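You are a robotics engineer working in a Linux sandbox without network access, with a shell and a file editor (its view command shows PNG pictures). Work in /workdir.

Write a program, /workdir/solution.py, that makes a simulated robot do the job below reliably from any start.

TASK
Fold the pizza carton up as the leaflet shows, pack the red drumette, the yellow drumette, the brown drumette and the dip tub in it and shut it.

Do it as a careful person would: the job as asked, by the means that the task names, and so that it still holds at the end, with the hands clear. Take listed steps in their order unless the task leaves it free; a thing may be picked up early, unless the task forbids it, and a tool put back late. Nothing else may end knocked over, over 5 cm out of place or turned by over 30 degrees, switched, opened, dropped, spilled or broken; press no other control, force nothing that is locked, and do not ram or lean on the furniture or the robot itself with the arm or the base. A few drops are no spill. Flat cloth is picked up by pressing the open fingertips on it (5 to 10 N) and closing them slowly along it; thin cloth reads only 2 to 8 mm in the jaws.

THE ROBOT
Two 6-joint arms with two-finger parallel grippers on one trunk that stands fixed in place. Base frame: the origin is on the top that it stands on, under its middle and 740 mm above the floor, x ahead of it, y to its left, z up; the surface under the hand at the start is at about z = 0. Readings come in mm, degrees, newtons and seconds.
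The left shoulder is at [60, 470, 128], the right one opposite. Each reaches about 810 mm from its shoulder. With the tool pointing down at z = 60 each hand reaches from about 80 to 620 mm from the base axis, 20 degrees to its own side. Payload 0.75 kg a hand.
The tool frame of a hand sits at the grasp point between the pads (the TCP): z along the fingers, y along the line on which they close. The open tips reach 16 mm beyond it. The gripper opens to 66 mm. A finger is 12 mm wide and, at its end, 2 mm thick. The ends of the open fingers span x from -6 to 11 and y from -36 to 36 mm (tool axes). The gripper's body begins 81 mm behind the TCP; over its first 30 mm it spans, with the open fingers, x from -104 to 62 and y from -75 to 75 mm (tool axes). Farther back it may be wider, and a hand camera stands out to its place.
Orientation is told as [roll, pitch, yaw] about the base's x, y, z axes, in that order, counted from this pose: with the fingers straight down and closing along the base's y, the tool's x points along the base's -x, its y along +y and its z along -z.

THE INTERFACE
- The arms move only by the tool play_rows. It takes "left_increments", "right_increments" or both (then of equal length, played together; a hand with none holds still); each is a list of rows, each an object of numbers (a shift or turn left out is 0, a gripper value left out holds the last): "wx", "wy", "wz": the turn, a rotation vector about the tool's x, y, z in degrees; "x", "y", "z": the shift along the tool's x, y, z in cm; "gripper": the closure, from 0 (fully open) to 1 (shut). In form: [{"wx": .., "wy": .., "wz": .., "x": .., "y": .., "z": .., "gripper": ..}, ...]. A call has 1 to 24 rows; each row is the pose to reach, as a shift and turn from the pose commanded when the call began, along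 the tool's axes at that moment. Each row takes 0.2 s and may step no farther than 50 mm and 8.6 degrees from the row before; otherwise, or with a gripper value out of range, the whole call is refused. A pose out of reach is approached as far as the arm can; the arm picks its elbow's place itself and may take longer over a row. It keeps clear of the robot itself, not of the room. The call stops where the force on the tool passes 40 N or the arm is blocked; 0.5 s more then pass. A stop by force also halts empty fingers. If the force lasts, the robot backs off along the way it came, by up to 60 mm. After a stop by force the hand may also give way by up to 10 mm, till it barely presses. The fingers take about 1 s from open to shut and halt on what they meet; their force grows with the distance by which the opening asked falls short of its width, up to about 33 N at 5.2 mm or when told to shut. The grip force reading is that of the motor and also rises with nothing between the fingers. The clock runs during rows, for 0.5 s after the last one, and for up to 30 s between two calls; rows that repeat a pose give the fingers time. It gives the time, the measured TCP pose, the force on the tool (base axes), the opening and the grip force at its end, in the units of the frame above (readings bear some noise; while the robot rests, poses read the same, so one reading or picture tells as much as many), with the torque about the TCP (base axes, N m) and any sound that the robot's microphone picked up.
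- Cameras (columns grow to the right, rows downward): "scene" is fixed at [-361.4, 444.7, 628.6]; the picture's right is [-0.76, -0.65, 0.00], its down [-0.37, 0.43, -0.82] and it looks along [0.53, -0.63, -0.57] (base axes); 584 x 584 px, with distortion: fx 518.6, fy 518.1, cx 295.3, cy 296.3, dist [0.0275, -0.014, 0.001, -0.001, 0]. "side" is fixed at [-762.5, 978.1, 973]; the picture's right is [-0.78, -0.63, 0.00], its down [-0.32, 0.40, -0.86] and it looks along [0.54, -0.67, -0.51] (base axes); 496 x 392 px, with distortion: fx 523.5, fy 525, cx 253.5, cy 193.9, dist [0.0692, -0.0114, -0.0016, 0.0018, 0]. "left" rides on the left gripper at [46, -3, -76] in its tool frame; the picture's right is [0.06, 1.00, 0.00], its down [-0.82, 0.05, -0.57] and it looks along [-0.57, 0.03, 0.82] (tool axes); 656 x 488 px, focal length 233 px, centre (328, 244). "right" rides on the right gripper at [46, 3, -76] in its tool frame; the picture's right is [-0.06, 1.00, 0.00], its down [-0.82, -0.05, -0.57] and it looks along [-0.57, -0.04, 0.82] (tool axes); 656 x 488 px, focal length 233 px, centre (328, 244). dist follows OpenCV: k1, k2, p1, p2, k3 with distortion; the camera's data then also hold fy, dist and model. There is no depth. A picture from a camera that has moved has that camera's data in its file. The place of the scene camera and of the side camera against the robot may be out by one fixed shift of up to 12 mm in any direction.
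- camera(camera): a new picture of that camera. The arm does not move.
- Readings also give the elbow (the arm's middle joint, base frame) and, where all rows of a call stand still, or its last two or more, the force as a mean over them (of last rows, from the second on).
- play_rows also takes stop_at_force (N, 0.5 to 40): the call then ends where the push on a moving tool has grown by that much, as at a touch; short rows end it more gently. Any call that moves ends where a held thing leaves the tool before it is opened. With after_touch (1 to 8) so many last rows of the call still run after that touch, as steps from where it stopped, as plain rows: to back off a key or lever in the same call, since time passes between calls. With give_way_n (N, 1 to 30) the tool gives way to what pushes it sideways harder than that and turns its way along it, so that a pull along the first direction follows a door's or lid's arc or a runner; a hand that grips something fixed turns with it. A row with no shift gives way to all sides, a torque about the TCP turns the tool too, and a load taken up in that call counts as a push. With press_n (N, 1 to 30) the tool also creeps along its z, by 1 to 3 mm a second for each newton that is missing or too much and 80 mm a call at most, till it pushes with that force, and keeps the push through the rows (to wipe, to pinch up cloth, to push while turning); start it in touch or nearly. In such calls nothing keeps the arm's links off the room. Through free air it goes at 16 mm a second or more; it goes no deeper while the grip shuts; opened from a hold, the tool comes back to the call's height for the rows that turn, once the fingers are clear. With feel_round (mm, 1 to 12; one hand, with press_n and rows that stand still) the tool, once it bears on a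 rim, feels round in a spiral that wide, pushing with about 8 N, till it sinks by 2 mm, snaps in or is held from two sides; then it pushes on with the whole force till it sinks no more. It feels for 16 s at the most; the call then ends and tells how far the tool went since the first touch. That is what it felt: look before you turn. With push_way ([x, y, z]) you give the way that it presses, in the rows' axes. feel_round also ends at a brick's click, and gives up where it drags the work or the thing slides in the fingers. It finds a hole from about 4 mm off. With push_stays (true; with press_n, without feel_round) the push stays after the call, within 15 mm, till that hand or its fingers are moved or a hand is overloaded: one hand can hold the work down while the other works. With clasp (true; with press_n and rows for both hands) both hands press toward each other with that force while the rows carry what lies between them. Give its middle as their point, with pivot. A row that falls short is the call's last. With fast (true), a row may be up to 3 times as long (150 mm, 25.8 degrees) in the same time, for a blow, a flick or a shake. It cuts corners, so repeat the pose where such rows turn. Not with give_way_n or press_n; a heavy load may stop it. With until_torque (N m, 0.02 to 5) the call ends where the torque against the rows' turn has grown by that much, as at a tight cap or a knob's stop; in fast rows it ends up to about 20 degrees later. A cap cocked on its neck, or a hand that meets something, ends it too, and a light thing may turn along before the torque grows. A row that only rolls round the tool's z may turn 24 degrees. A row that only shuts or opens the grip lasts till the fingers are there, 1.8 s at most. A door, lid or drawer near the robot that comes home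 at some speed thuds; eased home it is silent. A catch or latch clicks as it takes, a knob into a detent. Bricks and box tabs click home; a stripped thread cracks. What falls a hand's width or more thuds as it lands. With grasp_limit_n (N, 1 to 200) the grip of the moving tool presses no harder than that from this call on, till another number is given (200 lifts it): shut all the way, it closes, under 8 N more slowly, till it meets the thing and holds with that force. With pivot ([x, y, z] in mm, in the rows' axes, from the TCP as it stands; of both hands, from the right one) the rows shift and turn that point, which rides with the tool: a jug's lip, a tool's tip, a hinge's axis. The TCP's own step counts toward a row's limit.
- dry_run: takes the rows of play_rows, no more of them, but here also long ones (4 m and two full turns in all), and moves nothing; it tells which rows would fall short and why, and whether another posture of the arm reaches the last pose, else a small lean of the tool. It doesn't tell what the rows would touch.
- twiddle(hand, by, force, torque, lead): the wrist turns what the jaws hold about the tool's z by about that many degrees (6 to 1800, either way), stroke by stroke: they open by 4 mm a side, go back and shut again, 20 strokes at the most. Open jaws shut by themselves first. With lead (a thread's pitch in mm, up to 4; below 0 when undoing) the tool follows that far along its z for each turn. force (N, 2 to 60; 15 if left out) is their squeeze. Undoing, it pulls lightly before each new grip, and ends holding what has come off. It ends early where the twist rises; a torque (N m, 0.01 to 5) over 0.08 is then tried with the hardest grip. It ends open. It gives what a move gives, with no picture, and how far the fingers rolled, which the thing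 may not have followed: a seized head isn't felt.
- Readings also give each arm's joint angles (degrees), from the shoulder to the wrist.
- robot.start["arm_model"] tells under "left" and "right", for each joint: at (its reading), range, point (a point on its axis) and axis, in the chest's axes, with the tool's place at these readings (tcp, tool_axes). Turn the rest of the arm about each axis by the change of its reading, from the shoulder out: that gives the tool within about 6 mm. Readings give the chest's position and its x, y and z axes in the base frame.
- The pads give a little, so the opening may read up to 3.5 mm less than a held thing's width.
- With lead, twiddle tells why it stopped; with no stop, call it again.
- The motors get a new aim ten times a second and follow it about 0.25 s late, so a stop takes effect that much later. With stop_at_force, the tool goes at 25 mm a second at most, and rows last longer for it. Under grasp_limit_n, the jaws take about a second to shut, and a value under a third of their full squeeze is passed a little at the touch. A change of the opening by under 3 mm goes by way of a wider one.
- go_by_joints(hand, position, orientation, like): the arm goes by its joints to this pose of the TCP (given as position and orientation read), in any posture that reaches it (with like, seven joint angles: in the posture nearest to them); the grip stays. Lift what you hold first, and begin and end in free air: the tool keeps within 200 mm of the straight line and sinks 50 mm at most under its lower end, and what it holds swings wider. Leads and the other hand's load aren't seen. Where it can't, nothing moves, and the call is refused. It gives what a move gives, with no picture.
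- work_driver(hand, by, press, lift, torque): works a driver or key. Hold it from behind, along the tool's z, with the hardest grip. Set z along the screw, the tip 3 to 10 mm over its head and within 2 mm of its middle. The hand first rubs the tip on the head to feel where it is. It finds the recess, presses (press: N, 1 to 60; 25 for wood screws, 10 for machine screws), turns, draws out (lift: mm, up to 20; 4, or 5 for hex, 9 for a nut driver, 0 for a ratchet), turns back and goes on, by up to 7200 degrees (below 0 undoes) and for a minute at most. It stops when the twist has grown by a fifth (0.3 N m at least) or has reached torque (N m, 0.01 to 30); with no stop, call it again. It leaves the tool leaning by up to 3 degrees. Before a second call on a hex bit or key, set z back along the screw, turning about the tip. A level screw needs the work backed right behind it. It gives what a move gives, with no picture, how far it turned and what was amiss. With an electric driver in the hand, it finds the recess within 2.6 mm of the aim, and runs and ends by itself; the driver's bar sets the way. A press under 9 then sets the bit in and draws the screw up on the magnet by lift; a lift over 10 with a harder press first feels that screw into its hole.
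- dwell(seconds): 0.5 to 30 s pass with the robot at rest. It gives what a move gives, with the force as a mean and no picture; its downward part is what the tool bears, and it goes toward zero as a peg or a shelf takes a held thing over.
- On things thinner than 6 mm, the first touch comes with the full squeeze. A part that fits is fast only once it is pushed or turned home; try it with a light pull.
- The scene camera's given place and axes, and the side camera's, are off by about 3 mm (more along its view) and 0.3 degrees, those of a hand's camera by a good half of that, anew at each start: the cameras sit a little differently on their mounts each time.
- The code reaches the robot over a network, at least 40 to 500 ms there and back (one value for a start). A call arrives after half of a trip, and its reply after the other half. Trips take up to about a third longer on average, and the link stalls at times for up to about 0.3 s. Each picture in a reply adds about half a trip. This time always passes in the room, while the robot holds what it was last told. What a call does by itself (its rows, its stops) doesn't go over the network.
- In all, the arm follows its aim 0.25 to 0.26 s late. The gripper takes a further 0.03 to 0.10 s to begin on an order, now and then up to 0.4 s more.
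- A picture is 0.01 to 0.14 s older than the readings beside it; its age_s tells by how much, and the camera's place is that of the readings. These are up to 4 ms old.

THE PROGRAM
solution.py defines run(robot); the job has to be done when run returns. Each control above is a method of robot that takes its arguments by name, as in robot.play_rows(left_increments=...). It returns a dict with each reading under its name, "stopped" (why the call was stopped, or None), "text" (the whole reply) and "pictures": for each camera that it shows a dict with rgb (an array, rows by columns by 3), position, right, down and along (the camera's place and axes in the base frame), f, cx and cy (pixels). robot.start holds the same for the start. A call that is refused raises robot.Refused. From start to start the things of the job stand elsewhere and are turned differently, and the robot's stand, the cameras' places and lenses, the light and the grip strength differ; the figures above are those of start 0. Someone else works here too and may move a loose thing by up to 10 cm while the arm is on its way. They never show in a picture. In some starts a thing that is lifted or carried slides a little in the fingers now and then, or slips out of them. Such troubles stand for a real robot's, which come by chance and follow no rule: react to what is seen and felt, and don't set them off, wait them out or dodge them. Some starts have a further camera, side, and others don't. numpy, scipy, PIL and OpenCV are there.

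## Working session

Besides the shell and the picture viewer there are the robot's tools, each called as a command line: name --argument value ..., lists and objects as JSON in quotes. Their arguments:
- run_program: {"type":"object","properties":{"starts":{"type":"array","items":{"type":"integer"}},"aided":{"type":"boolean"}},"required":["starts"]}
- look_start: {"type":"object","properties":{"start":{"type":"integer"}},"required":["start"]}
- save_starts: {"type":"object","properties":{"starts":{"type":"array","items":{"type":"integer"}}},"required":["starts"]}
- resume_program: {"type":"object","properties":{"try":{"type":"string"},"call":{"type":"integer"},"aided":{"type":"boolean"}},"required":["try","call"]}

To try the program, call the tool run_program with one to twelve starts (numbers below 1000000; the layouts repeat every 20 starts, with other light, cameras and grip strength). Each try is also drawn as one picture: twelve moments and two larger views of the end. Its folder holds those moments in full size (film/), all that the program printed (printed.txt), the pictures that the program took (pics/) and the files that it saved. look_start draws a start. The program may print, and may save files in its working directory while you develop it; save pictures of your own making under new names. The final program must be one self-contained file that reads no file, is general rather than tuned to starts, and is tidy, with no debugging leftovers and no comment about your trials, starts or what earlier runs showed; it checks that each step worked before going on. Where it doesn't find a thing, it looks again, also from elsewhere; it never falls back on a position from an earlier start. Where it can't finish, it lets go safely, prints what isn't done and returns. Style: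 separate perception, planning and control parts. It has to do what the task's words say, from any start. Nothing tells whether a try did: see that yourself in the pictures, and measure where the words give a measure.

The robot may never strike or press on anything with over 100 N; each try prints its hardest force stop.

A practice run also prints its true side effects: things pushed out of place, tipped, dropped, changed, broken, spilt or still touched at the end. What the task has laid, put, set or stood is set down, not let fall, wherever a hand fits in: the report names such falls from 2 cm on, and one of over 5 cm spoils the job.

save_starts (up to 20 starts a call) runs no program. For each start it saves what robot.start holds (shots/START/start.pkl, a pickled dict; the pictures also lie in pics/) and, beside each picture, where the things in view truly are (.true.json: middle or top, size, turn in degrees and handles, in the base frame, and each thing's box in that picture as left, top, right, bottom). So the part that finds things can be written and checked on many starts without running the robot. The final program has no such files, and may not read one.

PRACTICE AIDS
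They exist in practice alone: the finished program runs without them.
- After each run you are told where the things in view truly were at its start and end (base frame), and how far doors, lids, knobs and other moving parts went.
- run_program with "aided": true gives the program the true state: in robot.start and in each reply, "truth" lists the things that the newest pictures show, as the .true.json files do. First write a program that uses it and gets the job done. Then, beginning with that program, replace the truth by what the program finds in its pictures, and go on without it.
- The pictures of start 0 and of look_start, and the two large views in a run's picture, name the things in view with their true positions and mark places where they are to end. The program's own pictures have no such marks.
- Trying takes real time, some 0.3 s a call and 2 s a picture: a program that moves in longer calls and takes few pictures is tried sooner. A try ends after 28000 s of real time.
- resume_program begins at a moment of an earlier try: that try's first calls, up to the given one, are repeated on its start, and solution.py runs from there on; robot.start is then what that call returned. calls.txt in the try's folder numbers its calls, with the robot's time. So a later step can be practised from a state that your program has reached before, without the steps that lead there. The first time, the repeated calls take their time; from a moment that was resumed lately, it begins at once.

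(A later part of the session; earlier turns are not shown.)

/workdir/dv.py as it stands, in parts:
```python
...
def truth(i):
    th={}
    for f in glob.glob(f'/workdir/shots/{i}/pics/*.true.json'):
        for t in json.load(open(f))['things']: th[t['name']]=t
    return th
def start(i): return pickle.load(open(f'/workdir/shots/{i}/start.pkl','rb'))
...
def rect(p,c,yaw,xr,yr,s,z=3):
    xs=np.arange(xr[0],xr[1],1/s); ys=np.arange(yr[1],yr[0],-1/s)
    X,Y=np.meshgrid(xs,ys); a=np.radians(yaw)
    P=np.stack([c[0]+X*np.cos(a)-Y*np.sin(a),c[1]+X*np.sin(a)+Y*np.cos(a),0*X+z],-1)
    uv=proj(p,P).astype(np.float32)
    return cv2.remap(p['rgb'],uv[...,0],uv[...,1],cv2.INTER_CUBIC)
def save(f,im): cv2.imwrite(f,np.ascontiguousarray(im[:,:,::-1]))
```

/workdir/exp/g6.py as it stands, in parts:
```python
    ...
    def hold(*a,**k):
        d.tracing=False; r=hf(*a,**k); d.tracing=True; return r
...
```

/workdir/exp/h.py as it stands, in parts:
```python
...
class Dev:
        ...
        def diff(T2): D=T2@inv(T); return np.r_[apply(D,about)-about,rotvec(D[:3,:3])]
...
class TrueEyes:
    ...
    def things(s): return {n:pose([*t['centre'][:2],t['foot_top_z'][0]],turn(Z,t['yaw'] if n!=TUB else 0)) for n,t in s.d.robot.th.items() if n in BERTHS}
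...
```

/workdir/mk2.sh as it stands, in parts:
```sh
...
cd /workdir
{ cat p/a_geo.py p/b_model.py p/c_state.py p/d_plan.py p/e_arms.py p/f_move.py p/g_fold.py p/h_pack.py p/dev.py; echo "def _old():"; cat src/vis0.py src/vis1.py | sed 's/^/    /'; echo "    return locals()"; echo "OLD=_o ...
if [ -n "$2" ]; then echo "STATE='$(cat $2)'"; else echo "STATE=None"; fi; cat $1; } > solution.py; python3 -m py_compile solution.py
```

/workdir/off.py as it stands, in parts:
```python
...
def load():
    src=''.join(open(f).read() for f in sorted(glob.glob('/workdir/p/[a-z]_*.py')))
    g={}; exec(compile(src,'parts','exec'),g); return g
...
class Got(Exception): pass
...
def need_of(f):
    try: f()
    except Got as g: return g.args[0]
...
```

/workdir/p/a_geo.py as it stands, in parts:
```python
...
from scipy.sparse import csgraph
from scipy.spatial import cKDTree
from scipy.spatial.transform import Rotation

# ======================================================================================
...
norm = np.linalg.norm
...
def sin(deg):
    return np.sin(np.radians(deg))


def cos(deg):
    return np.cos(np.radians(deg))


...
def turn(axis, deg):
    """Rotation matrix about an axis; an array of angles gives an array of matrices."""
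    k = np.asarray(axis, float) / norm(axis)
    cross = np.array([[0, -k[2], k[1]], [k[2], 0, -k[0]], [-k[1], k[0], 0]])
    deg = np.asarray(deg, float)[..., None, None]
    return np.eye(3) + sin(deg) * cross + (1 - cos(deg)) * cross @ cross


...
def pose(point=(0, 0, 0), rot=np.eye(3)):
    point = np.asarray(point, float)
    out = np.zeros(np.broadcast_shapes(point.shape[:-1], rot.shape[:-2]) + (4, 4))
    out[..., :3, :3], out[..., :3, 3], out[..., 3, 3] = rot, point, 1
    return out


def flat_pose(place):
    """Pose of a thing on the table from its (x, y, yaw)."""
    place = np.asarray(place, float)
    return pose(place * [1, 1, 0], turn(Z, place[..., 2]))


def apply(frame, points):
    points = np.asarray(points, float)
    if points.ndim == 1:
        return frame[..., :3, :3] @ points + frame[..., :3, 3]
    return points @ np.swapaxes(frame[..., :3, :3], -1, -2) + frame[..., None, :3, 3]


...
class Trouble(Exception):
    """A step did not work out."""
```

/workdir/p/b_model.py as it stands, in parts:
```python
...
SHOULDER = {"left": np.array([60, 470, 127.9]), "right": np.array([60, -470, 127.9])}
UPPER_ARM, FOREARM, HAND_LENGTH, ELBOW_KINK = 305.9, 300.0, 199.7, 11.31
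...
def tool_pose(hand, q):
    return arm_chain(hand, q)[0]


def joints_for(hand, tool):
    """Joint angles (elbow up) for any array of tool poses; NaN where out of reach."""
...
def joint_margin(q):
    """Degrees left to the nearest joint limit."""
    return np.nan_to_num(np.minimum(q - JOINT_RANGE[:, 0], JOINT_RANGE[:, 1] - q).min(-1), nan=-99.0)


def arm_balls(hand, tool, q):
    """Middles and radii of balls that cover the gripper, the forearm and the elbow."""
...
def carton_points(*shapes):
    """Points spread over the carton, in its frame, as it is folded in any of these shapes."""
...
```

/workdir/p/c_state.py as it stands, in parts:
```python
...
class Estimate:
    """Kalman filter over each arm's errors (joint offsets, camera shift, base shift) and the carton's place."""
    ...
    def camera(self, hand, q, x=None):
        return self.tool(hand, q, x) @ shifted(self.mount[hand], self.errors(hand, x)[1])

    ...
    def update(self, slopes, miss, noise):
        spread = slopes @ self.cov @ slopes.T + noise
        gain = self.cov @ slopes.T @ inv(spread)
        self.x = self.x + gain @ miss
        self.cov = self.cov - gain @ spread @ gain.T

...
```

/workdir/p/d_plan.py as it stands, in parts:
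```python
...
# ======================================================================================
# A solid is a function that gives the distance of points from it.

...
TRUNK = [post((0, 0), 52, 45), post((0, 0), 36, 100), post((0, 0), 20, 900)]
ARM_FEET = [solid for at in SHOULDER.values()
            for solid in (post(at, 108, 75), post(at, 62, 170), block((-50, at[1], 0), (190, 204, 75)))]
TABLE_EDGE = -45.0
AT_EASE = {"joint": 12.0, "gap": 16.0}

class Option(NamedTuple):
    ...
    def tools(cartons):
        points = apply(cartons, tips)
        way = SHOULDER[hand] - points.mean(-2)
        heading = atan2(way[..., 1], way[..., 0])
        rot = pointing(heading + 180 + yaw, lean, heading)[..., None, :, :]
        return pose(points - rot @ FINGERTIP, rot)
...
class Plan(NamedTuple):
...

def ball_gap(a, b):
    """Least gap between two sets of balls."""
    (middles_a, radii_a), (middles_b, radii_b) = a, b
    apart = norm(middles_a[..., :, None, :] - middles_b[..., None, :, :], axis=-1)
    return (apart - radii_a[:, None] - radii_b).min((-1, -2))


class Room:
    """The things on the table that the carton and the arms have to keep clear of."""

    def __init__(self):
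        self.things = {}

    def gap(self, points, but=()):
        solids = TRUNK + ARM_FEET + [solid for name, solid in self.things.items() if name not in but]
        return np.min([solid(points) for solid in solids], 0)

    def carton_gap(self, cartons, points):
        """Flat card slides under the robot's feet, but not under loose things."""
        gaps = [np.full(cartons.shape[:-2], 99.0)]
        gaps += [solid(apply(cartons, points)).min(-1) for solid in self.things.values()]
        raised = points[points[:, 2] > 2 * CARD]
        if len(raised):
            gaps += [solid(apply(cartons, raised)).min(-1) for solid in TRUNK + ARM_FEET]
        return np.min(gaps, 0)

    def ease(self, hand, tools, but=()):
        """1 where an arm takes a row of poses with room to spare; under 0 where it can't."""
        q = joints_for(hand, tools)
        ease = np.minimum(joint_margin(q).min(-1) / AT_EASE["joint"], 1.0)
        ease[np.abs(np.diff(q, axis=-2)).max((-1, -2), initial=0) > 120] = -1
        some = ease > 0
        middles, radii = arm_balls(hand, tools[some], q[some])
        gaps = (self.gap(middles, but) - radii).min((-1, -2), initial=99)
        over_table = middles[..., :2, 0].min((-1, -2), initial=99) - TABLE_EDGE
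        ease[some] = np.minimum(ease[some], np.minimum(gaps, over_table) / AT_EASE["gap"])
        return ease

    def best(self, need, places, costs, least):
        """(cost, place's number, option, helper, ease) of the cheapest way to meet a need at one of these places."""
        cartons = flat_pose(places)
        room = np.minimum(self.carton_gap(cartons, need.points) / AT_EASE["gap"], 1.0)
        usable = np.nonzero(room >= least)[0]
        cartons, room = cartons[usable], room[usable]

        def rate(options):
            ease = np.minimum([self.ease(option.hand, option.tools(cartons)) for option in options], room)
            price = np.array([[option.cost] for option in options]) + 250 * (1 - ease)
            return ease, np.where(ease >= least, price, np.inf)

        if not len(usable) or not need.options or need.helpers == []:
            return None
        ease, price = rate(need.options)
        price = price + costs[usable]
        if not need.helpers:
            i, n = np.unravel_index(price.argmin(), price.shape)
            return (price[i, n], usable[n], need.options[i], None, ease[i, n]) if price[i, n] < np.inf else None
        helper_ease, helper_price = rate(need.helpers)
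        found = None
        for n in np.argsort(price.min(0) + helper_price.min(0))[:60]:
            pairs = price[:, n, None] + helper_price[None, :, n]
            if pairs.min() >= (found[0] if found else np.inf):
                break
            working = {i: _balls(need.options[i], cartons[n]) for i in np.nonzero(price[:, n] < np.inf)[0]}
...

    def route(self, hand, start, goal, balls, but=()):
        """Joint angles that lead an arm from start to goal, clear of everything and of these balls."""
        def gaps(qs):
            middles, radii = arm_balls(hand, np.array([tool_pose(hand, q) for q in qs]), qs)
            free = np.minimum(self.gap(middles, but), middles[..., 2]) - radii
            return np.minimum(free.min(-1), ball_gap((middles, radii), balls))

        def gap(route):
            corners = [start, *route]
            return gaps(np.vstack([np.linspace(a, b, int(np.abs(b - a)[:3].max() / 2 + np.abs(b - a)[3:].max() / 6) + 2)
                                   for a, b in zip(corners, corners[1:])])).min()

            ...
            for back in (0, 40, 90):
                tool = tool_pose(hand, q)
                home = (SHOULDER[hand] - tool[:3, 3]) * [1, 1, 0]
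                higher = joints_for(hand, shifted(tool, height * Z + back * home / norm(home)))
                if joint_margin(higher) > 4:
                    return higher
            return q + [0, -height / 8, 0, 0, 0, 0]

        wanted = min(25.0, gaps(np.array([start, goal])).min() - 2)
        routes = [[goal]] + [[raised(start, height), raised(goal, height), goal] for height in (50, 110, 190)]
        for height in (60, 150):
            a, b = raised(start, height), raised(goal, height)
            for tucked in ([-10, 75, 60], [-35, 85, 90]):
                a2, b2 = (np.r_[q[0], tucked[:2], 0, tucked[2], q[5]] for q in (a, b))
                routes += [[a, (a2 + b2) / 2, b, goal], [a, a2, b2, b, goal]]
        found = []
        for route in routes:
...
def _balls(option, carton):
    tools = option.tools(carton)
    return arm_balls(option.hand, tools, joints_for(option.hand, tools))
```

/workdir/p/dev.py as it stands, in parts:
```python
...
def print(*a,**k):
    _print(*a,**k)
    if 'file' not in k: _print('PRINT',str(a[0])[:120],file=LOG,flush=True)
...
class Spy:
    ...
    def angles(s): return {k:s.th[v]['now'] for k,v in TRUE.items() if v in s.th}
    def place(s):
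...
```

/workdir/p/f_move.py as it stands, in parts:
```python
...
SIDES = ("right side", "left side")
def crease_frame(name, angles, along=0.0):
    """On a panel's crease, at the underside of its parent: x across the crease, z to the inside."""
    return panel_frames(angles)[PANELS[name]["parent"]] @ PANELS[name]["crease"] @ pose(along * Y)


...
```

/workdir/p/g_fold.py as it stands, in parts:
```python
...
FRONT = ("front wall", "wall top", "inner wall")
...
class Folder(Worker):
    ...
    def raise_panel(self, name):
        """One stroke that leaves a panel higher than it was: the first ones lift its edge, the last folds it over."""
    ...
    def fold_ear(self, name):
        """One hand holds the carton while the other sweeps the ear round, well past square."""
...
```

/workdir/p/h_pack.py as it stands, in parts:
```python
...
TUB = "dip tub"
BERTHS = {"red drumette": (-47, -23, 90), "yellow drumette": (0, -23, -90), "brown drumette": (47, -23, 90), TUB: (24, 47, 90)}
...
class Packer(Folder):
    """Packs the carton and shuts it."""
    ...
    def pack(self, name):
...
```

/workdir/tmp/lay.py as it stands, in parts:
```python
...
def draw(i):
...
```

```bash
cd /workdir && ls runs | tail -5; tail -8 runs/080_start3/calls.txt; cat runs/080_start3/log.txt | tail -20; ls shots/0 shots/0/pics; python3 -c "
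import json;print(json.dumps(json.load(open('shots/0/pics/000_scene.true.json')))[:2500])"
```

```text
076_start3
077_start3
078_start3
079_start3
080_start3
657 1391.8 s play_rows
658 1391.9 s camera
659 1393.9 s play_rows
660 1394.0 s camera
661 1395.7 s play_rows
662 1395.8 s camera
663 1396.7 s play_rows
664 1396.8 s camera
621 C[338_-109 2] y178 LS89 RS89 RFE90 LBE87 RBE89 FW89 WT88 IW91 BW29
plan stay right '(40, 180, 25, 130)' (40, 1, 0) [40 -84 52] 0.68
630 R[-52 289 124] e[0 3 2] F[5 4 -1] o0.1 g0 | C[338_-110 y178 FL54 LW95
632 R[-51 205 204] e[1 2 1] F[4 2 -2] o0.3 g0 | C[338_-110 y178 LID3 FL42 LW95
634 R[-52 94 236] e[1 2 2] F[4 4 -4] o0.3 g0 | C[338_-109 y178 LID6 FL42 LW95
636 R[-52 -2 214] e[-0 1 3] F[5 6 -3] o0.2 g0 | C[338_-109 y178 LID22 FL44 LW95 RW97
638 R[-52 -61 164] e[-0 1 5] F[4 5 -1] o0.2 g0 | C[338_-109 y178 LID45 FL50 LW95 RW97
640 R[-52 -82 129] e[0 -0 4] F[-2 -2 3] o0.3 g0 | C[338_-109 y178 LID58 FL51 LW95 RW97
642 L[40 -118 75] e[0 -0 -0] F[-3 4 -1] o8.5 g0 | C[338_-110 y178 LID58 FL51 LW95 RW97
644 L[40 -67 157] e[0 -1 0] F[3 -6 -2] o46.0 g0 | C[338_-110 y178 LID58 FL51 LW95 RW97
645 C[338_-110 LID58 FL51 LW95 RW97
648 R[-0 70 110] e[-0 0 0] F[-4 -3 0] o0.4 g0 | C[338_-110 y178 BW87 LID65 FL51 LW95 RW97
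650 R[40 107 33] e[-0 1 3] F[-1 -0 2] o0.4 g0 | C[337_-110 y178 BW87 LID65 FL51 RW97
652 R[40 95 31] e[-0 2 1] F[4 3 1] o0.2 g0 | C[337_-110 y178 BW87 LID65 FL52 RW97
654 L[40 -59 106] e[-0 -2 1] F[0 -3 4] o46.3 g1 | C[338_-110 y178 BW88 LID67 FL77 RW97
656 L[39 -55 88] e[-1 -2 0] F[0 -3 3] o46.3 g2 | C[338_-110 y178 BW88 LID71 FL93 RW97
658 L[39 -57 69] e[-1 -1 1] F[-0 -2 6] o46.3 g2 | C[338_-110 y178 BW88 LID78 FL93 RW97
660 L[40 -63 63] e[0 1 3] F[2 -5 0] o39.9 g1 | C[338_-109 y178 BW88 LID84 FL92 RW97
662 L[40 -67 48] e[0 -1 -6] F[1 -2 2] o39.9 g0 | C[338_-108 y178 BW88 LID94 FL86 RW97
664 L[40 -67 47] e[0 -1 -7] F[-2 4 6] o39.9 g0 | C[338_-108 y178 BW88 LID94 FL86 RW97
shots/0:
pics
start.pkl

shots/0/pics:
000_left.json
000_left.png
000_left.true.json
000_right.json
000_right.png
000_right.true.json
000_scene.json
000_scene.png
000_scene.true.json
000_side.json
000_side.png
000_side.true.json
{"time_s": 0.0, "things": [{"name": "pizza carton", "centre": [32.0, -186.0, 2.0], "size": [183.0, 173.0, 3.0], "yaw": 175.0, "tilt": 0, "foot_top_z": [0.0, 3.0], "box": [290, 307, 427, 398]}, {"name": "red drumette", "centre": [246.0, 200.0, 18.0], "size": [82.0, 37.0, 28.0], "yaw": 30.0, "tilt": 0, "foot_top_z": [4.0, 32.0], "box": [80, 395, 131, 418]}, {"name": "pizza carton inside", "top": [31.0, -188.0, 3.0], "size": [156.0, 136.0], "yaw": 175.0}, {"name": "yellow drumette", "centre": [281.0, 148.0, 19.0], "size": [82.0, 37.0, 29.0], "yaw": -148.0, "tilt": 0, "foot_top_z": [4.0, 33.0], "box": [94, 365, 145, 388]}, {"name": "brown drumette", "centre": [315.0, 98.0, 18.0], "size": [82.0, 36.0, 28.0], "yaw": 38.0, "tilt": 0, "foot_top_z": [4.0, 32.0], "box": [110, 343, 157, 362]}, {"name": "dip tub", "centre": [302.0, -92.0, 17.0], "size": [52.0, 52.0, 33.0], "yaw": 98.0, "tilt":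 0, "foot_top_z": [0.0, 33.0], "box": [204, 294, 231, 320]}, {"name": "leaflet", "centre": [476.0, -276.0, 133.0], "size": [420.0, 193.0, 265.0], "yaw": -93.0, "tilt": 0, "foot_top_z": [0.0, 265.0], "box": [112, 115, 313, 304]}, {"name": "oblong dish", "centre": [281.0, 149.0, 6.0], "size": [125.0, 200.0, 12.0], "yaw": 34.0, "tilt": 0, "foot_top_z": [0.0, 12.0], "box": [58, 339, 173, 433]}, {"name": "pizza carton left side", "centre": [147.0, -197.0, 2.0], "moves": "turns", "axis": [-0.1, -1.0, 0.0], "pivot": [123.0, -195.0, 2.0], "now": 0.0, "shut_open": [90.0, 0.0], "box": [273, 300, 327, 344]}, {"name": "pizza carton left back ear", "centre": [136.0, -307.0, 2.0], "handles": [[124.0, -326.0, 2.0]], "moves": "turns", "axis": [-1.0, 0.1, 0.0], "pivot": [139.0, -280.0, 2.0], "now": 0.0, "shut_open": [90.0, 0.0], "box": [353, 292, 366, 304]}, {"name": "pizza carton left front ear", "centre": [157.0, -85.0, 2.0], "handles": [[150.0, -62.0, 2.0]], "moves": "turns", "axis": [1.0, -0.1, 0.0], "pivot": [155.0, -114.0, 2.0], "now": -0.0, "shut_open": [90.0, 0.0], "box": [253, 333, 289, 359]}, {"name": "pizza carton inner wall", "centre": [47.0, -22.0, 2.0], "handles": [[49.0, -6.0, 2.0]], "moves": "turns", "axis": [1.0, -0.1, 0.0], "pivot": [45.0, -45.0, 2.0], "now": -0.0, "shut_open": [90.0, 0.0], "box": [249, 360, 343, 417]}, {"name": "pizza carton left lid wing", "centre": [116.0, -414.0, 2.0], "handles": [[128.0, -427.0, 2.0]], "moves": "turns", "axis": [-0.1, -1.0, 0.0], "pivot": [98.0, -410.0, 2.0], "now": 0.0, "shut_open": [90.0, 0.0], "box": [365, 278, 379, 297]}, {"name": "pizz
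```

```bash
cd /workdir && cat > solution.py <<'EOF'
def run(robot):
    def tr(r):
        return ' '.join(f"{t['name'][13:]}={t['now']}" for t in r.get('truth') or [] if 'now' in t)
    r=robot.play_rows(left_increments=[{'z':-1.0*i} for i in range(1,7)]); 
    r=robot.camera(camera='scene'); print(tr(r))
    r=robot.play_rows(right_increments=[{'z':-1.5*i} for i in range(1,7)]); 
    robot.dwell(seconds=10)
    r=robot.camera(camera='scene'); print(tr(r))
    r=robot.camera(camera='left'); print(tr(r))
EOF
```

```text
(no output)
```

resume_program --try "080_start3" --call 664 --aided true

```text
start 3: the program ran to its end; ended at 1411 s after 6 calls; force stops 0; side effects: none; picture: runs/081_start3/film.png
truly, at the start (base frame, mm): pizza carton middle [135.0, -239.0, 2.0], turned 179.0 degrees; red drumette middle [171.0, 93.0, 18.0], turned 101.0 degrees; pizza carton inside top [135.0, -241.0, 3.0], turned 179.0 degrees; yellow drumette middle [231.0, 108.0, 19.0], turned -77.0 degrees; brown drumette middle [290.0, 124.0, 18.0], turned 109.0 degrees; dip tub middle [333.0, -114.0, 17.0], turned -118.0 degrees; oblong dish middle [231.0, 108.0, 6.0], turned 105.0 degrees; pizza carton left front ear middle [252.0, -128.0, 2.0], turned to -0.0 degrees (shut 90.0, open 0.0); pizza carton inner wall middle [137.0, -74.0, 2.0], turned to 0.0 degrees (shut 90.0, open 0.0); pizza carton wall top middle [136.0, -101.0, 2.0], turned to -0.0 degrees (shut 90.0, open 0.0); pizza carton front wall middle [136.0, -129.0, 2.0], turned to -0.0 degrees (shut 90.0, open 0.0); pizza carton left side middle [251.0, -240.0, 2.0], turned to 0.0 degrees (shut 90.0, open 0.0); leaflet middle [551.0, -169.0, 133.0], turned -110.0 degrees; pizza carton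 left back ear middle [249.0, -351.0, 2.0], turned to 0.0 degrees (shut 90.0, open 0.0); pizza carton right front ear middle [21.0, -126.0, 2.0], turned to -0.0 degrees (shut 90.0, open 0.0); pizza carton back wall middle [134.0, -350.0, 2.0], turned to -0.0 degrees (shut 90.0, open 0.0)
truly, at the end (base frame, mm): pizza carton middle [338.0, -108.0, 2.0], turned 178.0 degrees; red drumette middle [387.0, -88.0, 17.0], turned -94.0 degrees; pizza carton inside top [338.0, -110.0, 3.0], turned 178.0 degrees; yellow drumette middle [339.0, -84.0, 18.0], turned 87.0 degrees; brown drumette middle [290.0, -79.0, 17.0], turned -97.0 degrees; dip tub middle [315.0, -155.0, 20.0], turned -85.0 degrees; pizza carton wall top middle [341.0, -25.0, 50.0], turned to 88.1 degrees (shut 90.0, open 0.0); pizza carton inner wall middle [341.0, -28.0, 26.0], turned to 91.2 degrees (shut 90.0, open 0.0); pizza carton lid flap middle [341.0, -33.0, 24.0], turned to 85.0 degrees (shut 90.0, open 0.0); pizza carton front wall middle [342.0, -21.0, 26.0], turned to 89.4 degrees (shut 90.0, open 0.0); pizza carton lid middle [338.0, -115.0, 47.0], turned to 94.5 degrees (shut 90.0, open 0.0); pizza carton right lid wing middle [254.0, -110.0, 28.0], turned to 97.1 degrees (shut 90.0, open 0.0); pizza carton right side middle [247.0, -105.0, 26.0], turned to 89.5 degrees (shut 90.0, open 0.0); pizza carton back wall middle [335.0, -196.0, 26.0], turned to 87.5 degrees (shut 90.0, open 0.0); pizza carton right back ear middle [271.0, -189.0, 26.0], turned to 89.6 degrees (shut 90.0, open 0.0); pizza carton left back ear middle [400.0, -194.0, 26.0], turned to 89.6 degrees (shut 90.0, open 0.0)
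truly, parts that move: pizza carton left front ear turns from 90 (shut) to 0 (open) degrees: -0 at the start, -0 to -0 on the way, -0 at the end; pizza carton inner wall turns from 90 (shut) to 0 (open) degrees: 0 at the start, 0 to 91.2 on the way, 91.2 at the end; pizza carton wall top turns from 90 (shut) to 0 (open) degrees: -0 at the start, -0 to 88.2 on the way, 88.1 at the end; pizza carton front wall turns from 90 (shut) to 0 (open) degrees: -0 at the start, -0 to 89.7 on the way, 89.4 at the end; pizza carton left side turns from 90 (shut) to 0 (open) degrees: 0 at the start, 0 to 89.1 on the way, 89.1 at the end; pizza carton left back ear turns from 90 (shut) to 0 (open) degrees: 0 at the start, 0 to 89.6 on the way, 89.6 at the end; pizza carton right front ear turns from 90 (shut) to 0 (open) degrees: -0 at the start, -0 to 90 on the way, 89.6 at the end; pizza carton back wall turns from 90 (shut) to 0 (open) degrees: -0 at the start, -0 to 88.5 on the way, 87.5 at the end
back wall=87.5 right back ear=89.6 wall top=88.1 right front ear=89.6 inner wall=91.2 lid flap=85.0 front wall=89.4 lid=94.5 right lid wing=97.1 right side=89.5
wall top=88.1 right front ear=89.6 inner wall=91.2 lid flap=85.0 front wall=89.4 lid=94.5 right lid wing=97.1 right side=89.5 back wall=87.5 right back ear=89.6
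wall top=88.1 right front ear=89.6 inner wall=91.2 lid flap=85.0 front wall=89.4 lid=94.5 right lid wing=97.1 right side=89.5 back wall=87.5 right back ear=89.6
```

View /workdir/runs/081_start3/film.png

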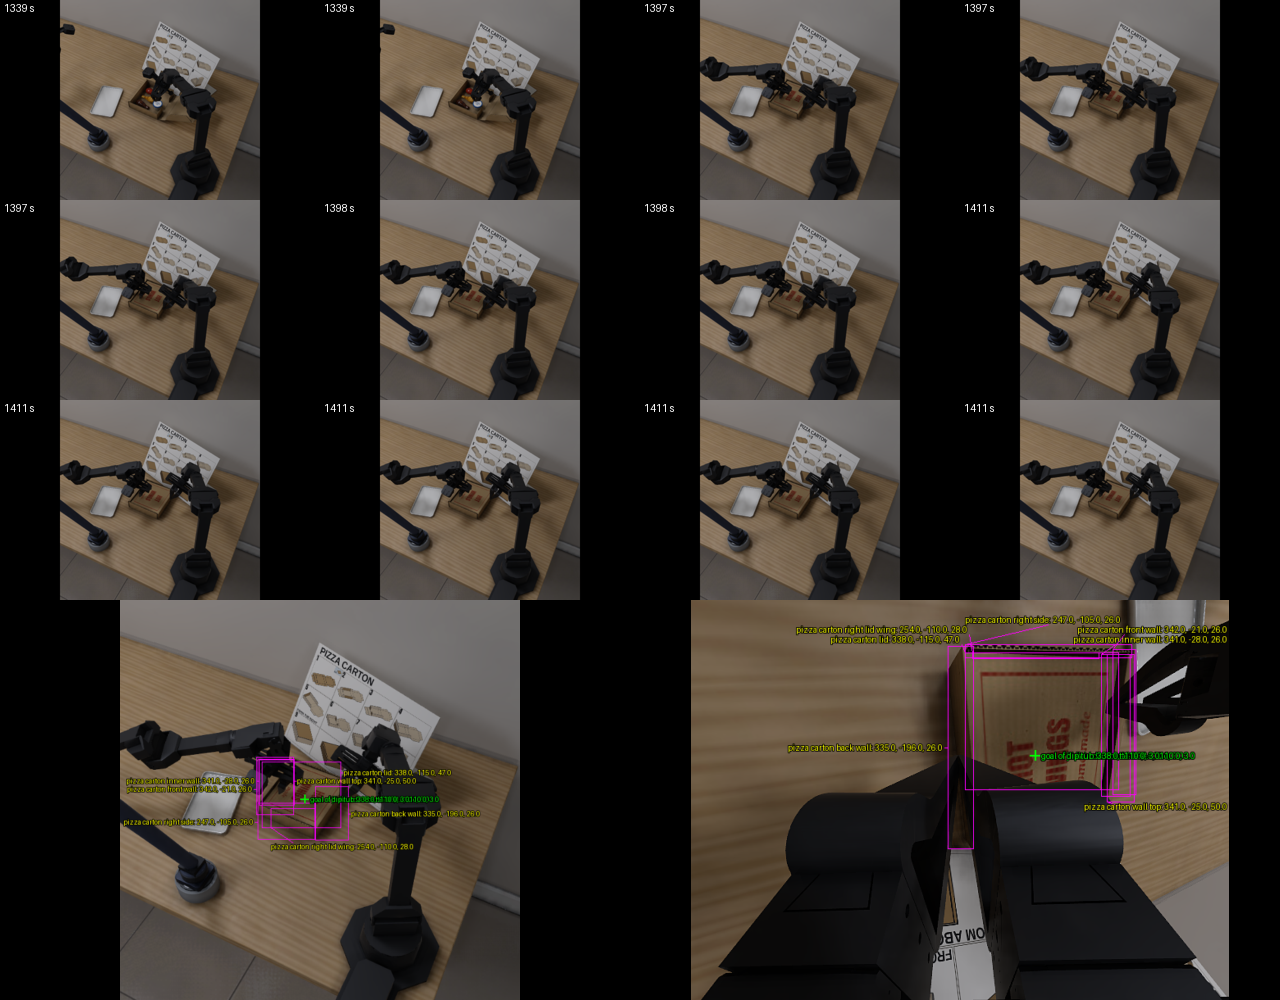

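```bash
cd /workdir
python3 tmp/lay.py; python3 - <<'EOF'
import dv,numpy as np,cv2
ims=[]
for i in (0,5,9,14):
    s=dv.start(i); p=s['pictures'].get('side') or s['pictures']['scene']
    im=dv.rect(p,(0,0),-90,(-1000,1000),(-200,900),0.32,z=0)
    ims.append(im)
dv.save('tmp/b.png',np.vstack([np.hstack(ims[:2]),np.hstack(ims[2:])]))
EOF
```

```text
(no output)
```

View /workdir/tmp/a.png

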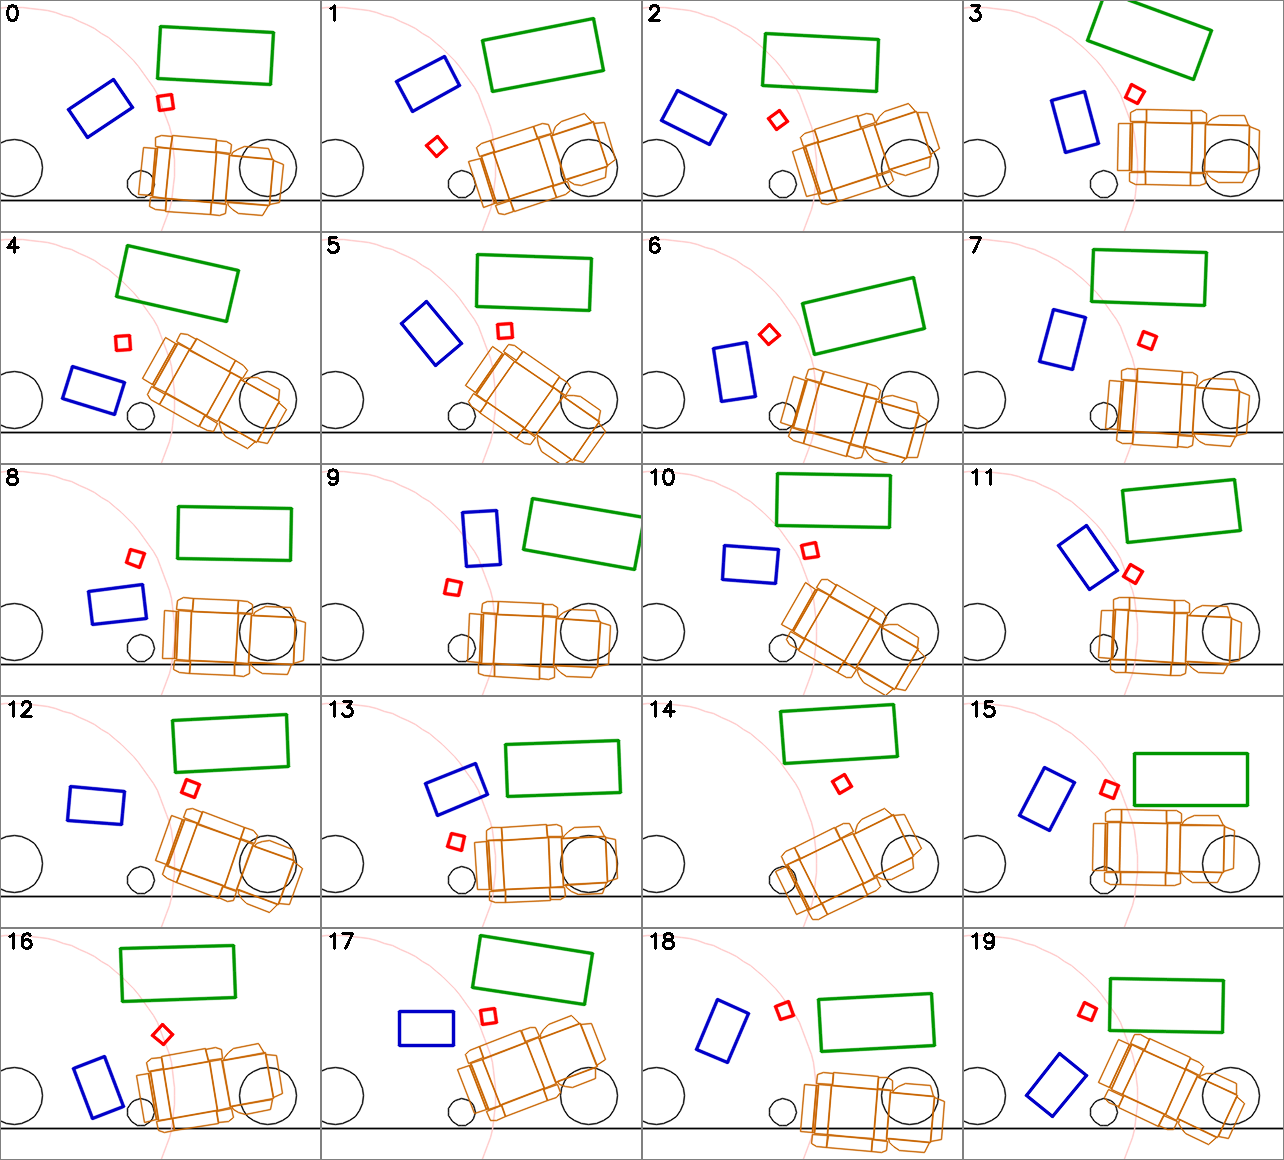

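View /workdir/tmp/b.png

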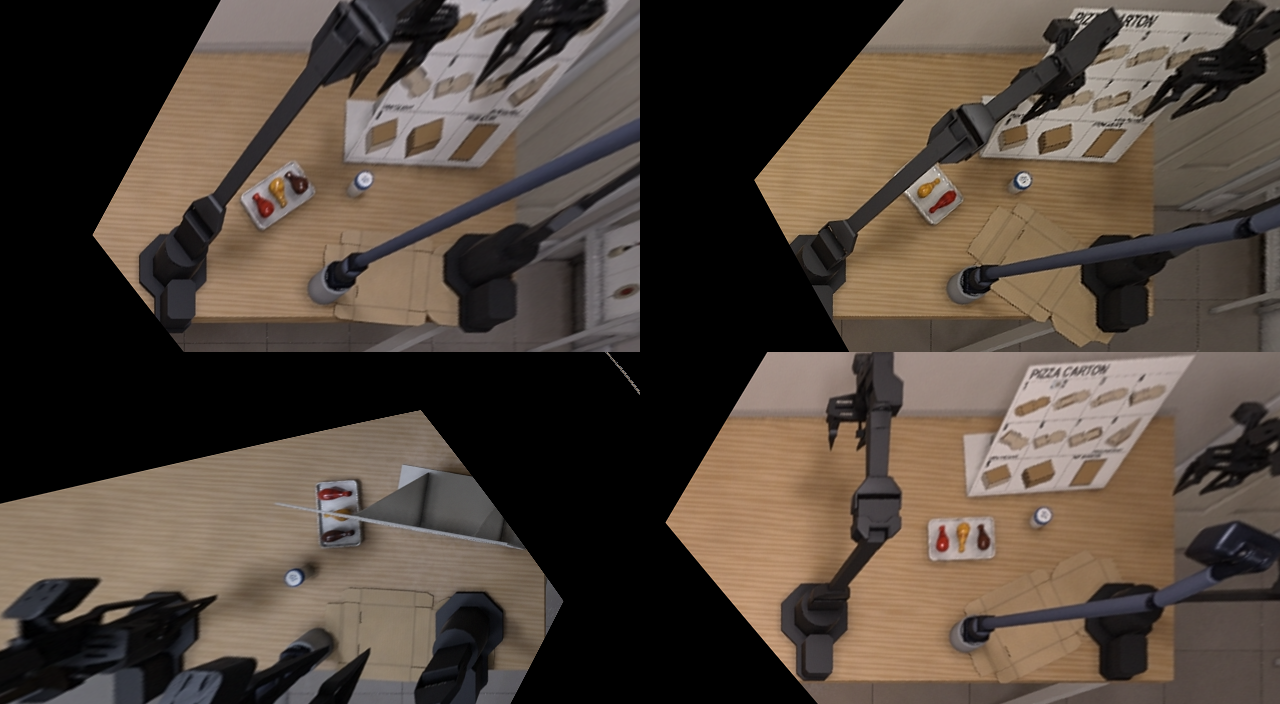

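```bash
cd /workdir && cp -r p p_old1 && python3 - <<'EOF'
s=open('p/d_plan.py').read()
a=s.index('# A solid is a function'); b=s.index('TRUNK =')
s=s[:a]+'''# A solid is a function of x, y and z that gives the distance from it.


def upright(outside, top):
    def gap(x, y, z):
        out, above = outside(x, y), z - top
        return np.hypot(np.maximum(out, 0), np.maximum(above, 0)) + np.minimum(np.maximum(out, above), 0)
    return gap


def post(middle, radius, top):
    return upright(lambda x, y: np.hypot(x - middle[0], y - middle[1]) - radius, top)


def block(place, size):
    def outside(x, y):
        x, y = x - place[0], y - place[1]
        along = np.abs(x * cos(place[2]) + y * sin(place[2])) - size[0] / 2
        across = np.abs(y * cos(place[2]) - x * sin(place[2])) - size[1] / 2
        return np.hypot(np.maximum(along, 0), np.maximum(across, 0)) + np.minimum(np.maximum(along, across), 0)
    return upright(outside, size[2])


def easel(place, size):
    """A block whose face slopes back, along its y, from its foot to its top."""
    box, frame = block(place, size), flat_pose(place)
    normal = frame[:3, :3] @ [0, -size[2], size[1]] / np.hypot(size[1], size[2])
    foot = apply(frame, [0, -size[1] / 2, 0])
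    return lambda x, y, z: np.maximum(box(x, y, z), normal[0] * x + normal[1] * y + normal[2] * z - normal @ foot)


'''+s[b:]
a=s.index('class Room:'); b=s.index('    def best(')
s=s[:a]+'''class Room:
    """The things on the table that the carton and the arms have to keep clear of, as tables of distances."""

    LOW, CELL, CELLS = np.array([-400, -820, 0]), 5.0, np.array([261, 321, 66])

    def __init__(self):
        self.things, self._joined = {}, {}
        self.set("robot", *TRUNK, *ARM_FEET)
        self.things["robot"][:, :, :2] = 99  # flat card slides under the robot's feet

    def set(self, name, *solids):
        """Puts a thing into the room; without solids, takes it out."""
        grid = np.ix_(*(low + self.CELL * np.arange(count) for low, count in zip(self.LOW, self.CELLS)))
        self.things[name] = np.full(self.CELLS, 99, np.int8)
        for solid in solids:
            np.minimum(self.things[name], np.rint(np.clip(solid(*grid), -99, 99)).astype(np.int8), out=self.things[name])
        self._joined = {}

    def _table(self, but):
        if but not in self._joined:
            self._joined[but] = np.min([table for name, table in self.things.items() if name not in but], 0).ravel()
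        return self._joined[but]

    def _cells(self, points):
        cells = np.clip(np.rint((points - self.LOW) / self.CELL).astype(int), 0, self.CELLS - 1)
        return (cells[..., 0] * self.CELLS[1] + cells[..., 1]) * self.CELLS[2] + cells[..., 2]

    def gap(self, points, but=()):
        return self._table(but)[self._cells(points)].astype(float)

    def carton_gap(self, places, points, but=()):
        return self.gap(apply(flat_pose(places), points), but).min(-1)

    def ease(self, hand, tools, but=()):
        """1 where an arm takes a row of poses with room to spare; under 0 where it can't."""
        ease = np.full(len(tools), -1.0)
        wrists = tools[..., :3, 3] - HAND_LENGTH * tools[..., :3, 2]
        some = np.nonzero(norm(wrists - SHOULDER[hand], axis=-1).max(-1) < UPPER_ARM + FOREARM)[0]
        q = joints_for(hand, tools[some])
        free = np.minimum(joint_margin(q).min(-1) / AT_EASE["joint"], 1.0)
        able = (free > 0) & (np.abs(np.diff(q, axis=-2)).max((-1, -2), initial=0) < 120)
        some = some[able]
        middles, radii = arm_balls(hand, tools[some], q[able])
        gaps = (self.gap(middles, but) - radii).min((-1, -2), initial=99)
        over_table = middles[..., :2, 0].min((-1, -2), initial=99) - TABLE_EDGE
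        ease[some] = np.minimum(free[able], np.minimum(gaps, over_table) / AT_EASE["gap"])
        return ease

'''+s[b:]
a=s.index('    def best('); b=s.index('    def route(')
s=s[:a]+'''    def best(self, need, places, costs, least, but=()):
        """(cost, place's number, option, helper, ease) of the cheapest way to meet a need at one of these places."""
        def rate(options, some):
            cartons = flat_pose(places[some])
            ease = np.minimum([self.ease(option.hand, option.tools(cartons), but) for option in options], room[some])
            price = np.array([[option.cost] for option in options]) + 250 * (1 - ease)
            return ease, np.where(ease >= least, price, np.inf)

        room = np.minimum(self.carton_gap(places, need.points, but) / AT_EASE["gap"], 1.0)
        usable = np.nonzero(room >= least)[0]
        if not len(usable) or not need.options or need.helpers == []:
            return None
        ease, price = rate(need.options, usable)
        able = np.isfinite(price).any(0)
        usable, ease, price = usable[able], ease[:, able], price[:, able] + costs[usable[able]]
        if not len(usable):
            return None
        if not need.helpers:
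            i, n = np.unravel_index(price.argmin(), price.shape)
            return price[i, n], usable[n], need.options[i], None, ease[i, n]
        helper_ease, helper_price = rate(need.helpers, usable)
        matching = np.array([[option.hand != helper.hand and (need.fits is None or need.fits(option, helper))
                              for helper in need.helpers] for option in need.options])
        prices = np.where(matching[..., None], price[:, None] + helper_price, np.inf)
        found = (np.inf,)
        for n in np.argsort(prices.min((0, 1)))[:25]:
            pairs = np.argwhere(prices[..., n] < found[0])
            carton = flat_pose(places[usable[n]])
            working = {i: _balls(need.options[i], carton) for i in set(pairs[:, 0])}
            helping = {j: _balls(need.helpers[j], carton) for j in set(pairs[:, 1])}
            for i, j in sorted(pairs, key=lambda pair: prices[pair[0], pair[1], n])[:80]:
                if prices[i, j, n] < found[0]:
                    apart = min(ball_gap(working[i], helping[j], need.in_step) / (2 * AT_EASE["gap"]), 1.0)
                    total = prices[i, j, n] + 250 * (1 - apart)
                    if apart >= least and total < found[0]:
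                        found = total, usable[n], need.options[i], need.helpers[j], min(ease[i, n], helper_ease[j, n], apart)
        return found if found[0] < np.inf else None

    def _lattice_gaps(self, places, points, but):
        """The carton's gap at each place of a lattice whose steps are whole cells."""
        steps = self._cells(places[:, :, 0] * [1, 1, 0]) - self._cells(places[0, 0, 0] * [1, 1, 0])
        table = self._table(but)
        return np.stack([table[steps[..., None] + cells].min(-1)
                         for cells in self._cells(apply(flat_pose(places[0, 0]), points))], -1).ravel().astype(float)

    def _ways(self, place, points, turnable, but):
        """A lattice of places round the carton, with the cost of getting to each and the place before it."""
        axes = [at + 15 * np.arange(min(0, np.ceil((low - at) / 15)), max(0, (high - at) // 15) + 1)
                for at, (low, high) in zip(place, WORKPLACE)]
        places = np.stack(np.meshgrid(*axes, place[2] + (np.arange(-180, 180, 5) if turnable else [0.0]), indexing="ij"), -1)
        number = np.arange(places[..., 0].size).reshape(places.shape[:3])
        here = norm(places - place, axis=-1).argmin()
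        gap = self._lattice_gaps(places, points, but)
        toll = np.where(gap >= min(6.0, gap[here] - 3), 15 * (1 + np.clip(20 - gap, 0, 30) / 5), np.inf)
        a = np.concatenate([np.delete(number, -1, axis).ravel() for axis in range(3)])
        b = np.concatenate([np.delete(number, 0, axis).ravel() for axis in range(3)])
        free = np.isfinite(toll[a] + toll[b])
        graph = sparse.coo_matrix((np.maximum(toll[a], toll[b])[free], (a[free], b[free])), (number.size,) * 2)
        return (places, *csgraph.dijkstra(graph, directed=False, indices=here, return_predecessors=True))

    def plan(self, need, place, points, turnable, but=()):
        """Where and how a step is best done; None if nowhere."""
        found = self.best(need, place[None], np.zeros(1), 0.55, but)
        if found:
            return Plan(place[None], *found[2:])
        lattice, costs, before = self._ways(place, points, turnable, but)
        places, room = lattice.reshape(-1, 3), self._lattice_gaps(lattice, need.points, but) / AT_EASE["gap"]
        order = np.argsort(costs)[:np.isfinite(costs).sum()]
        order = order[room[order] > 0.3]
        for batch in np.array_split(order, len(order) // 500 + 1):
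            if not len(batch) or found and found[0] < 0.3 * costs[batch[0]] + 40:
                break
            better = self.best(need, places[batch], 0.3 * costs[batch], 0.3, but)
            if better and (not found or better[0] < found[0]):
                found = (better[0], batch[better[1]], *better[2:])
        if not found:
            return None
        way = [found[1]]
        while before[way[0]] >= 0:
            way.insert(0, before[way[0]])
        return Plan(places[way], *found[2:])

    def leg(self, way, points, holds):
        """The longest straight move along a way that one of the holds can make: (places, hold)."""
        least = min(8.0, self.carton_gap(way, points).min() - 3)
        for end in way[:0:-1]:
            places = np.linspace(way[0], end, int(norm((end - way[0]) * [1, 1, 3]) / 12) + 2)
            if self.carton_gap(places, points).min() >= least:
                eases = [self.ease(hold.hand, hold.tools(flat_pose(places)).reshape(1, -1, 4, 4))[0] for hold in holds]
                prices = [hold.cost + 250 * (1 - ease) if ease > 0.4 else np.inf for hold, ease in zip(holds, eases)]
                if min(prices) < np.inf:
                    return places, holds[int(np.argmin(prices))]
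        raise Trouble("no hand can move the carton")

'''+s[b:]
a=s.index('def ball_gap'); b=s.index('class Room:')
s=s[:a]+'''def ball_gap(a, b, in_step=False):
    """Least gap between two rows of sets of balls: between any two sets, or between those that go together."""
    (middles_a, radii_a), (middles_b, radii_b) = a, b
    if in_step:
        return min(ball_gap((one, radii_a), (other, radii_b)) for one, other in zip(middles_a, middles_b))
    apart = cdist(middles_a.reshape(-1, 3), middles_b.reshape(-1, 3)).reshape(-1, len(radii_a), middles_b.size // 3)
    return ((apart.min(0) - radii_a[:, None]).min(0).reshape(-1, len(radii_b)) - radii_b).min()


'''+s[b:]
s=s.replace('''        def gaps(qs):
            middles, radii = arm_balls(hand, np.array([tool_pose(hand, q) for q in qs]), qs)
            free = np.minimum(self.gap(middles, but), middles[..., 2]) - radii
            return np.minimum(free.min(-1), ball_gap((middles, radii), balls))
''','''        def least_gap(qs):
            middles, radii = arm_balls(hand, np.array([tool_pose(hand, q) for q in qs]), qs)
            free = np.minimum(self.gap(middles, but), middles[..., 2]) - radii
            return min(free.min(), ball_gap((middles, radii), balls))
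''').replace('''            return gaps(np.vstack([np.linspace(a, b, int(np.abs(b - a)[:3].max() / 2 + np.abs(b - a)[3:].max() / 6) + 2)
                                   for a, b in zip(corners, corners[1:])])).min()''','''            return least_gap(np.vstack([np.linspace(a, b, int(np.abs(b - a)[:3].max() / 2 + np.abs(b - a)[3:].max() / 6) + 2)
                                        for a, b in zip(corners, corners[1:])]))''').replace("gaps(np.array([start, goal])).min() - 2","least_gap(np.array([start, goal])) - 4")
s=s.replace("TABLE_EDGE = -45.0","TABLE_EDGE = -45.0\nWORKPLACE = ((20, 480), (-400, 330))  # where the carton's middle may go, in x and y")
open('p/d_plan.py','w').write(s)
s=open('p/a_geo.py').read().replace("from scipy.spatial import cKDTree\n","from scipy.spatial import cKDTree\nfrom scipy.spatial.distance import cdist\n"); open('p/a_geo.py','w').write(s)
EOF
cat > sim.py <<'EOF'
# offline walk through the whole job with ideal outcomes
import sys,time,dv
from off import *
f0=lambda v:'['+' '.join(f'{x:.0f}' for x in v)+']'
def layout(i):
    th=dv.truth(i)
    if i==14:
        th['oblong dish']=dict(centre=[318,0,6],yaw=0)
        for n,y,a in(('red',62,0),('yellow',0,180),('brown',-61,0)): th[n+' drumette']=dict(centre=[318,y,18],yaw=a,foot_top_z=[4,32])
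    return th
def make(i):
    th=layout(i); st=pickle.load(open(f'/workdir/shots/{i}/start.pkl','rb')); est=Estimate(st)
    pl=lambda t:[*t['centre'][:2],t['yaw']]
    est.x[24:]=pl(th['pizza carton']); est.x[26]%=360
    class A: estimate=est
    class E: things={n:pose([*t['centre'][:2],t['foot_top_z'][0]],turn(Z,t['yaw'] if n!=TUB else 0)) for n,t in th.items() if n in BERTHS}
    room=Room(); room.set('leaflet',easel(pl(th['leaflet']),th['leaflet']['size'])); room.set('dish',block(pl(th['oblong dish']),(125,200,34)))
    w=Packer(A,E,room); w.th=th
    def prepare(need): raise Got(need)
    w.prepare=prepare
    return w
def steps(w):
    S=[]
    for n in('left side','right side'): S+=[(n,lambda n=n:w.raise_panel(n),{n:a},d) for a,d in((10,20),(35,12),(70,3))]
    for n in('left front ear','right front ear'): S.append((n,lambda n=n:w.fold_ear(n),{n:72},0))
    S+=[('lift',w.lift_front,{'front wall':46,'wall top':33},0),('roll',w.roll_front,dict.fromkeys((*FRONT,*SIDES,'left front ear','right front ear'),90),0),('press',w.press_front,{},0)]
    for n in('left back ear','right back ear'): S.append((n,lambda n=n:w.fold_ear(n),{n:88},0))
    for n in('left wing','right wing'): S+=[(n,lambda n=n:w.raise_panel(n),{n:a},d) for a,d in((8,20),(27,12),(40,12),(70,3),(96,2))]
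    S+=[('flap',lambda:w.raise_panel('flap'),{'flap':a},d) for a,d in((8,20),(27,12),(42,12))]
    S.append(('back',w.raise_back,{'back wall':30},0))
    for n in BERTHS: S.append((n,lambda n=n:w.pack(n),{},0))
    S.append(('shut',w.shut,{},0))
    return S
def short(n): return ''.join(x[0] for x in n.split()).upper() if ' ' in n else n
def walk(i,draw=None):
    w=make(i); out=[]; t0=time.time(); legs=0; low=1
    for n,f,after,drift in steps(w):
        need=need_of(f)
        for k in range(9):
            pts,holds=carton_points(w.angles),w.holds()
            p=w.room.plan(need,w.estimate.place,pts,holds[0].how!='rest')
            if p is None: out.append(f'**{short(n)} NONE'); break
            if len(p.way)==1: 
                if p.ease<.55: out.append(f'({short(n)} {p.ease:.2f})')
                break
            try: pl,h=w.room.leg(p.way,pts,holds)
            except Trouble: out.append(f'**{short(n)} NOLEG'); pl=p.way
            w.estimate.x[24:]=pl[-1]; legs+=1; out.append(short(n)+(f0(pl[-1]) if np.allclose(pl[-1],p.way[-1]) else '.'))
        if draw: draw(w,n,p)
        if drift: w.estimate.x[24:]-=drift*(w.estimate.carton@crease_frame(n,w.angles))[:3,0]
        w.angles.update(after)
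    print(i,f'{time.time()-t0:.0f}s legs {legs}',' '.join(out),flush=True)
if __name__=='__main__':
    for i in sys.argv[1:]: walk(int(i))
EOF
time python3 sim.py 3 0
```

```text
3 49s legs 8 RS[145 -208 179] RFE[225 -209 179] **lift NONE roll[225 -179 139] RBE[225 -119 139] LW[240 -119 159] RW[254 -101 159] flap[300 -119 174] flap[302 -114 174]
0 43s legs 7 RS[177 -183 175] RFE[212 -171 165] **lift NONE roll[227 -171 145] RBE[227 -141 150] LW[227 -81 150] flap. flap[257 -126 180]
real	1m40.803s
user	1m33.158s
sys	0m2.457s
```

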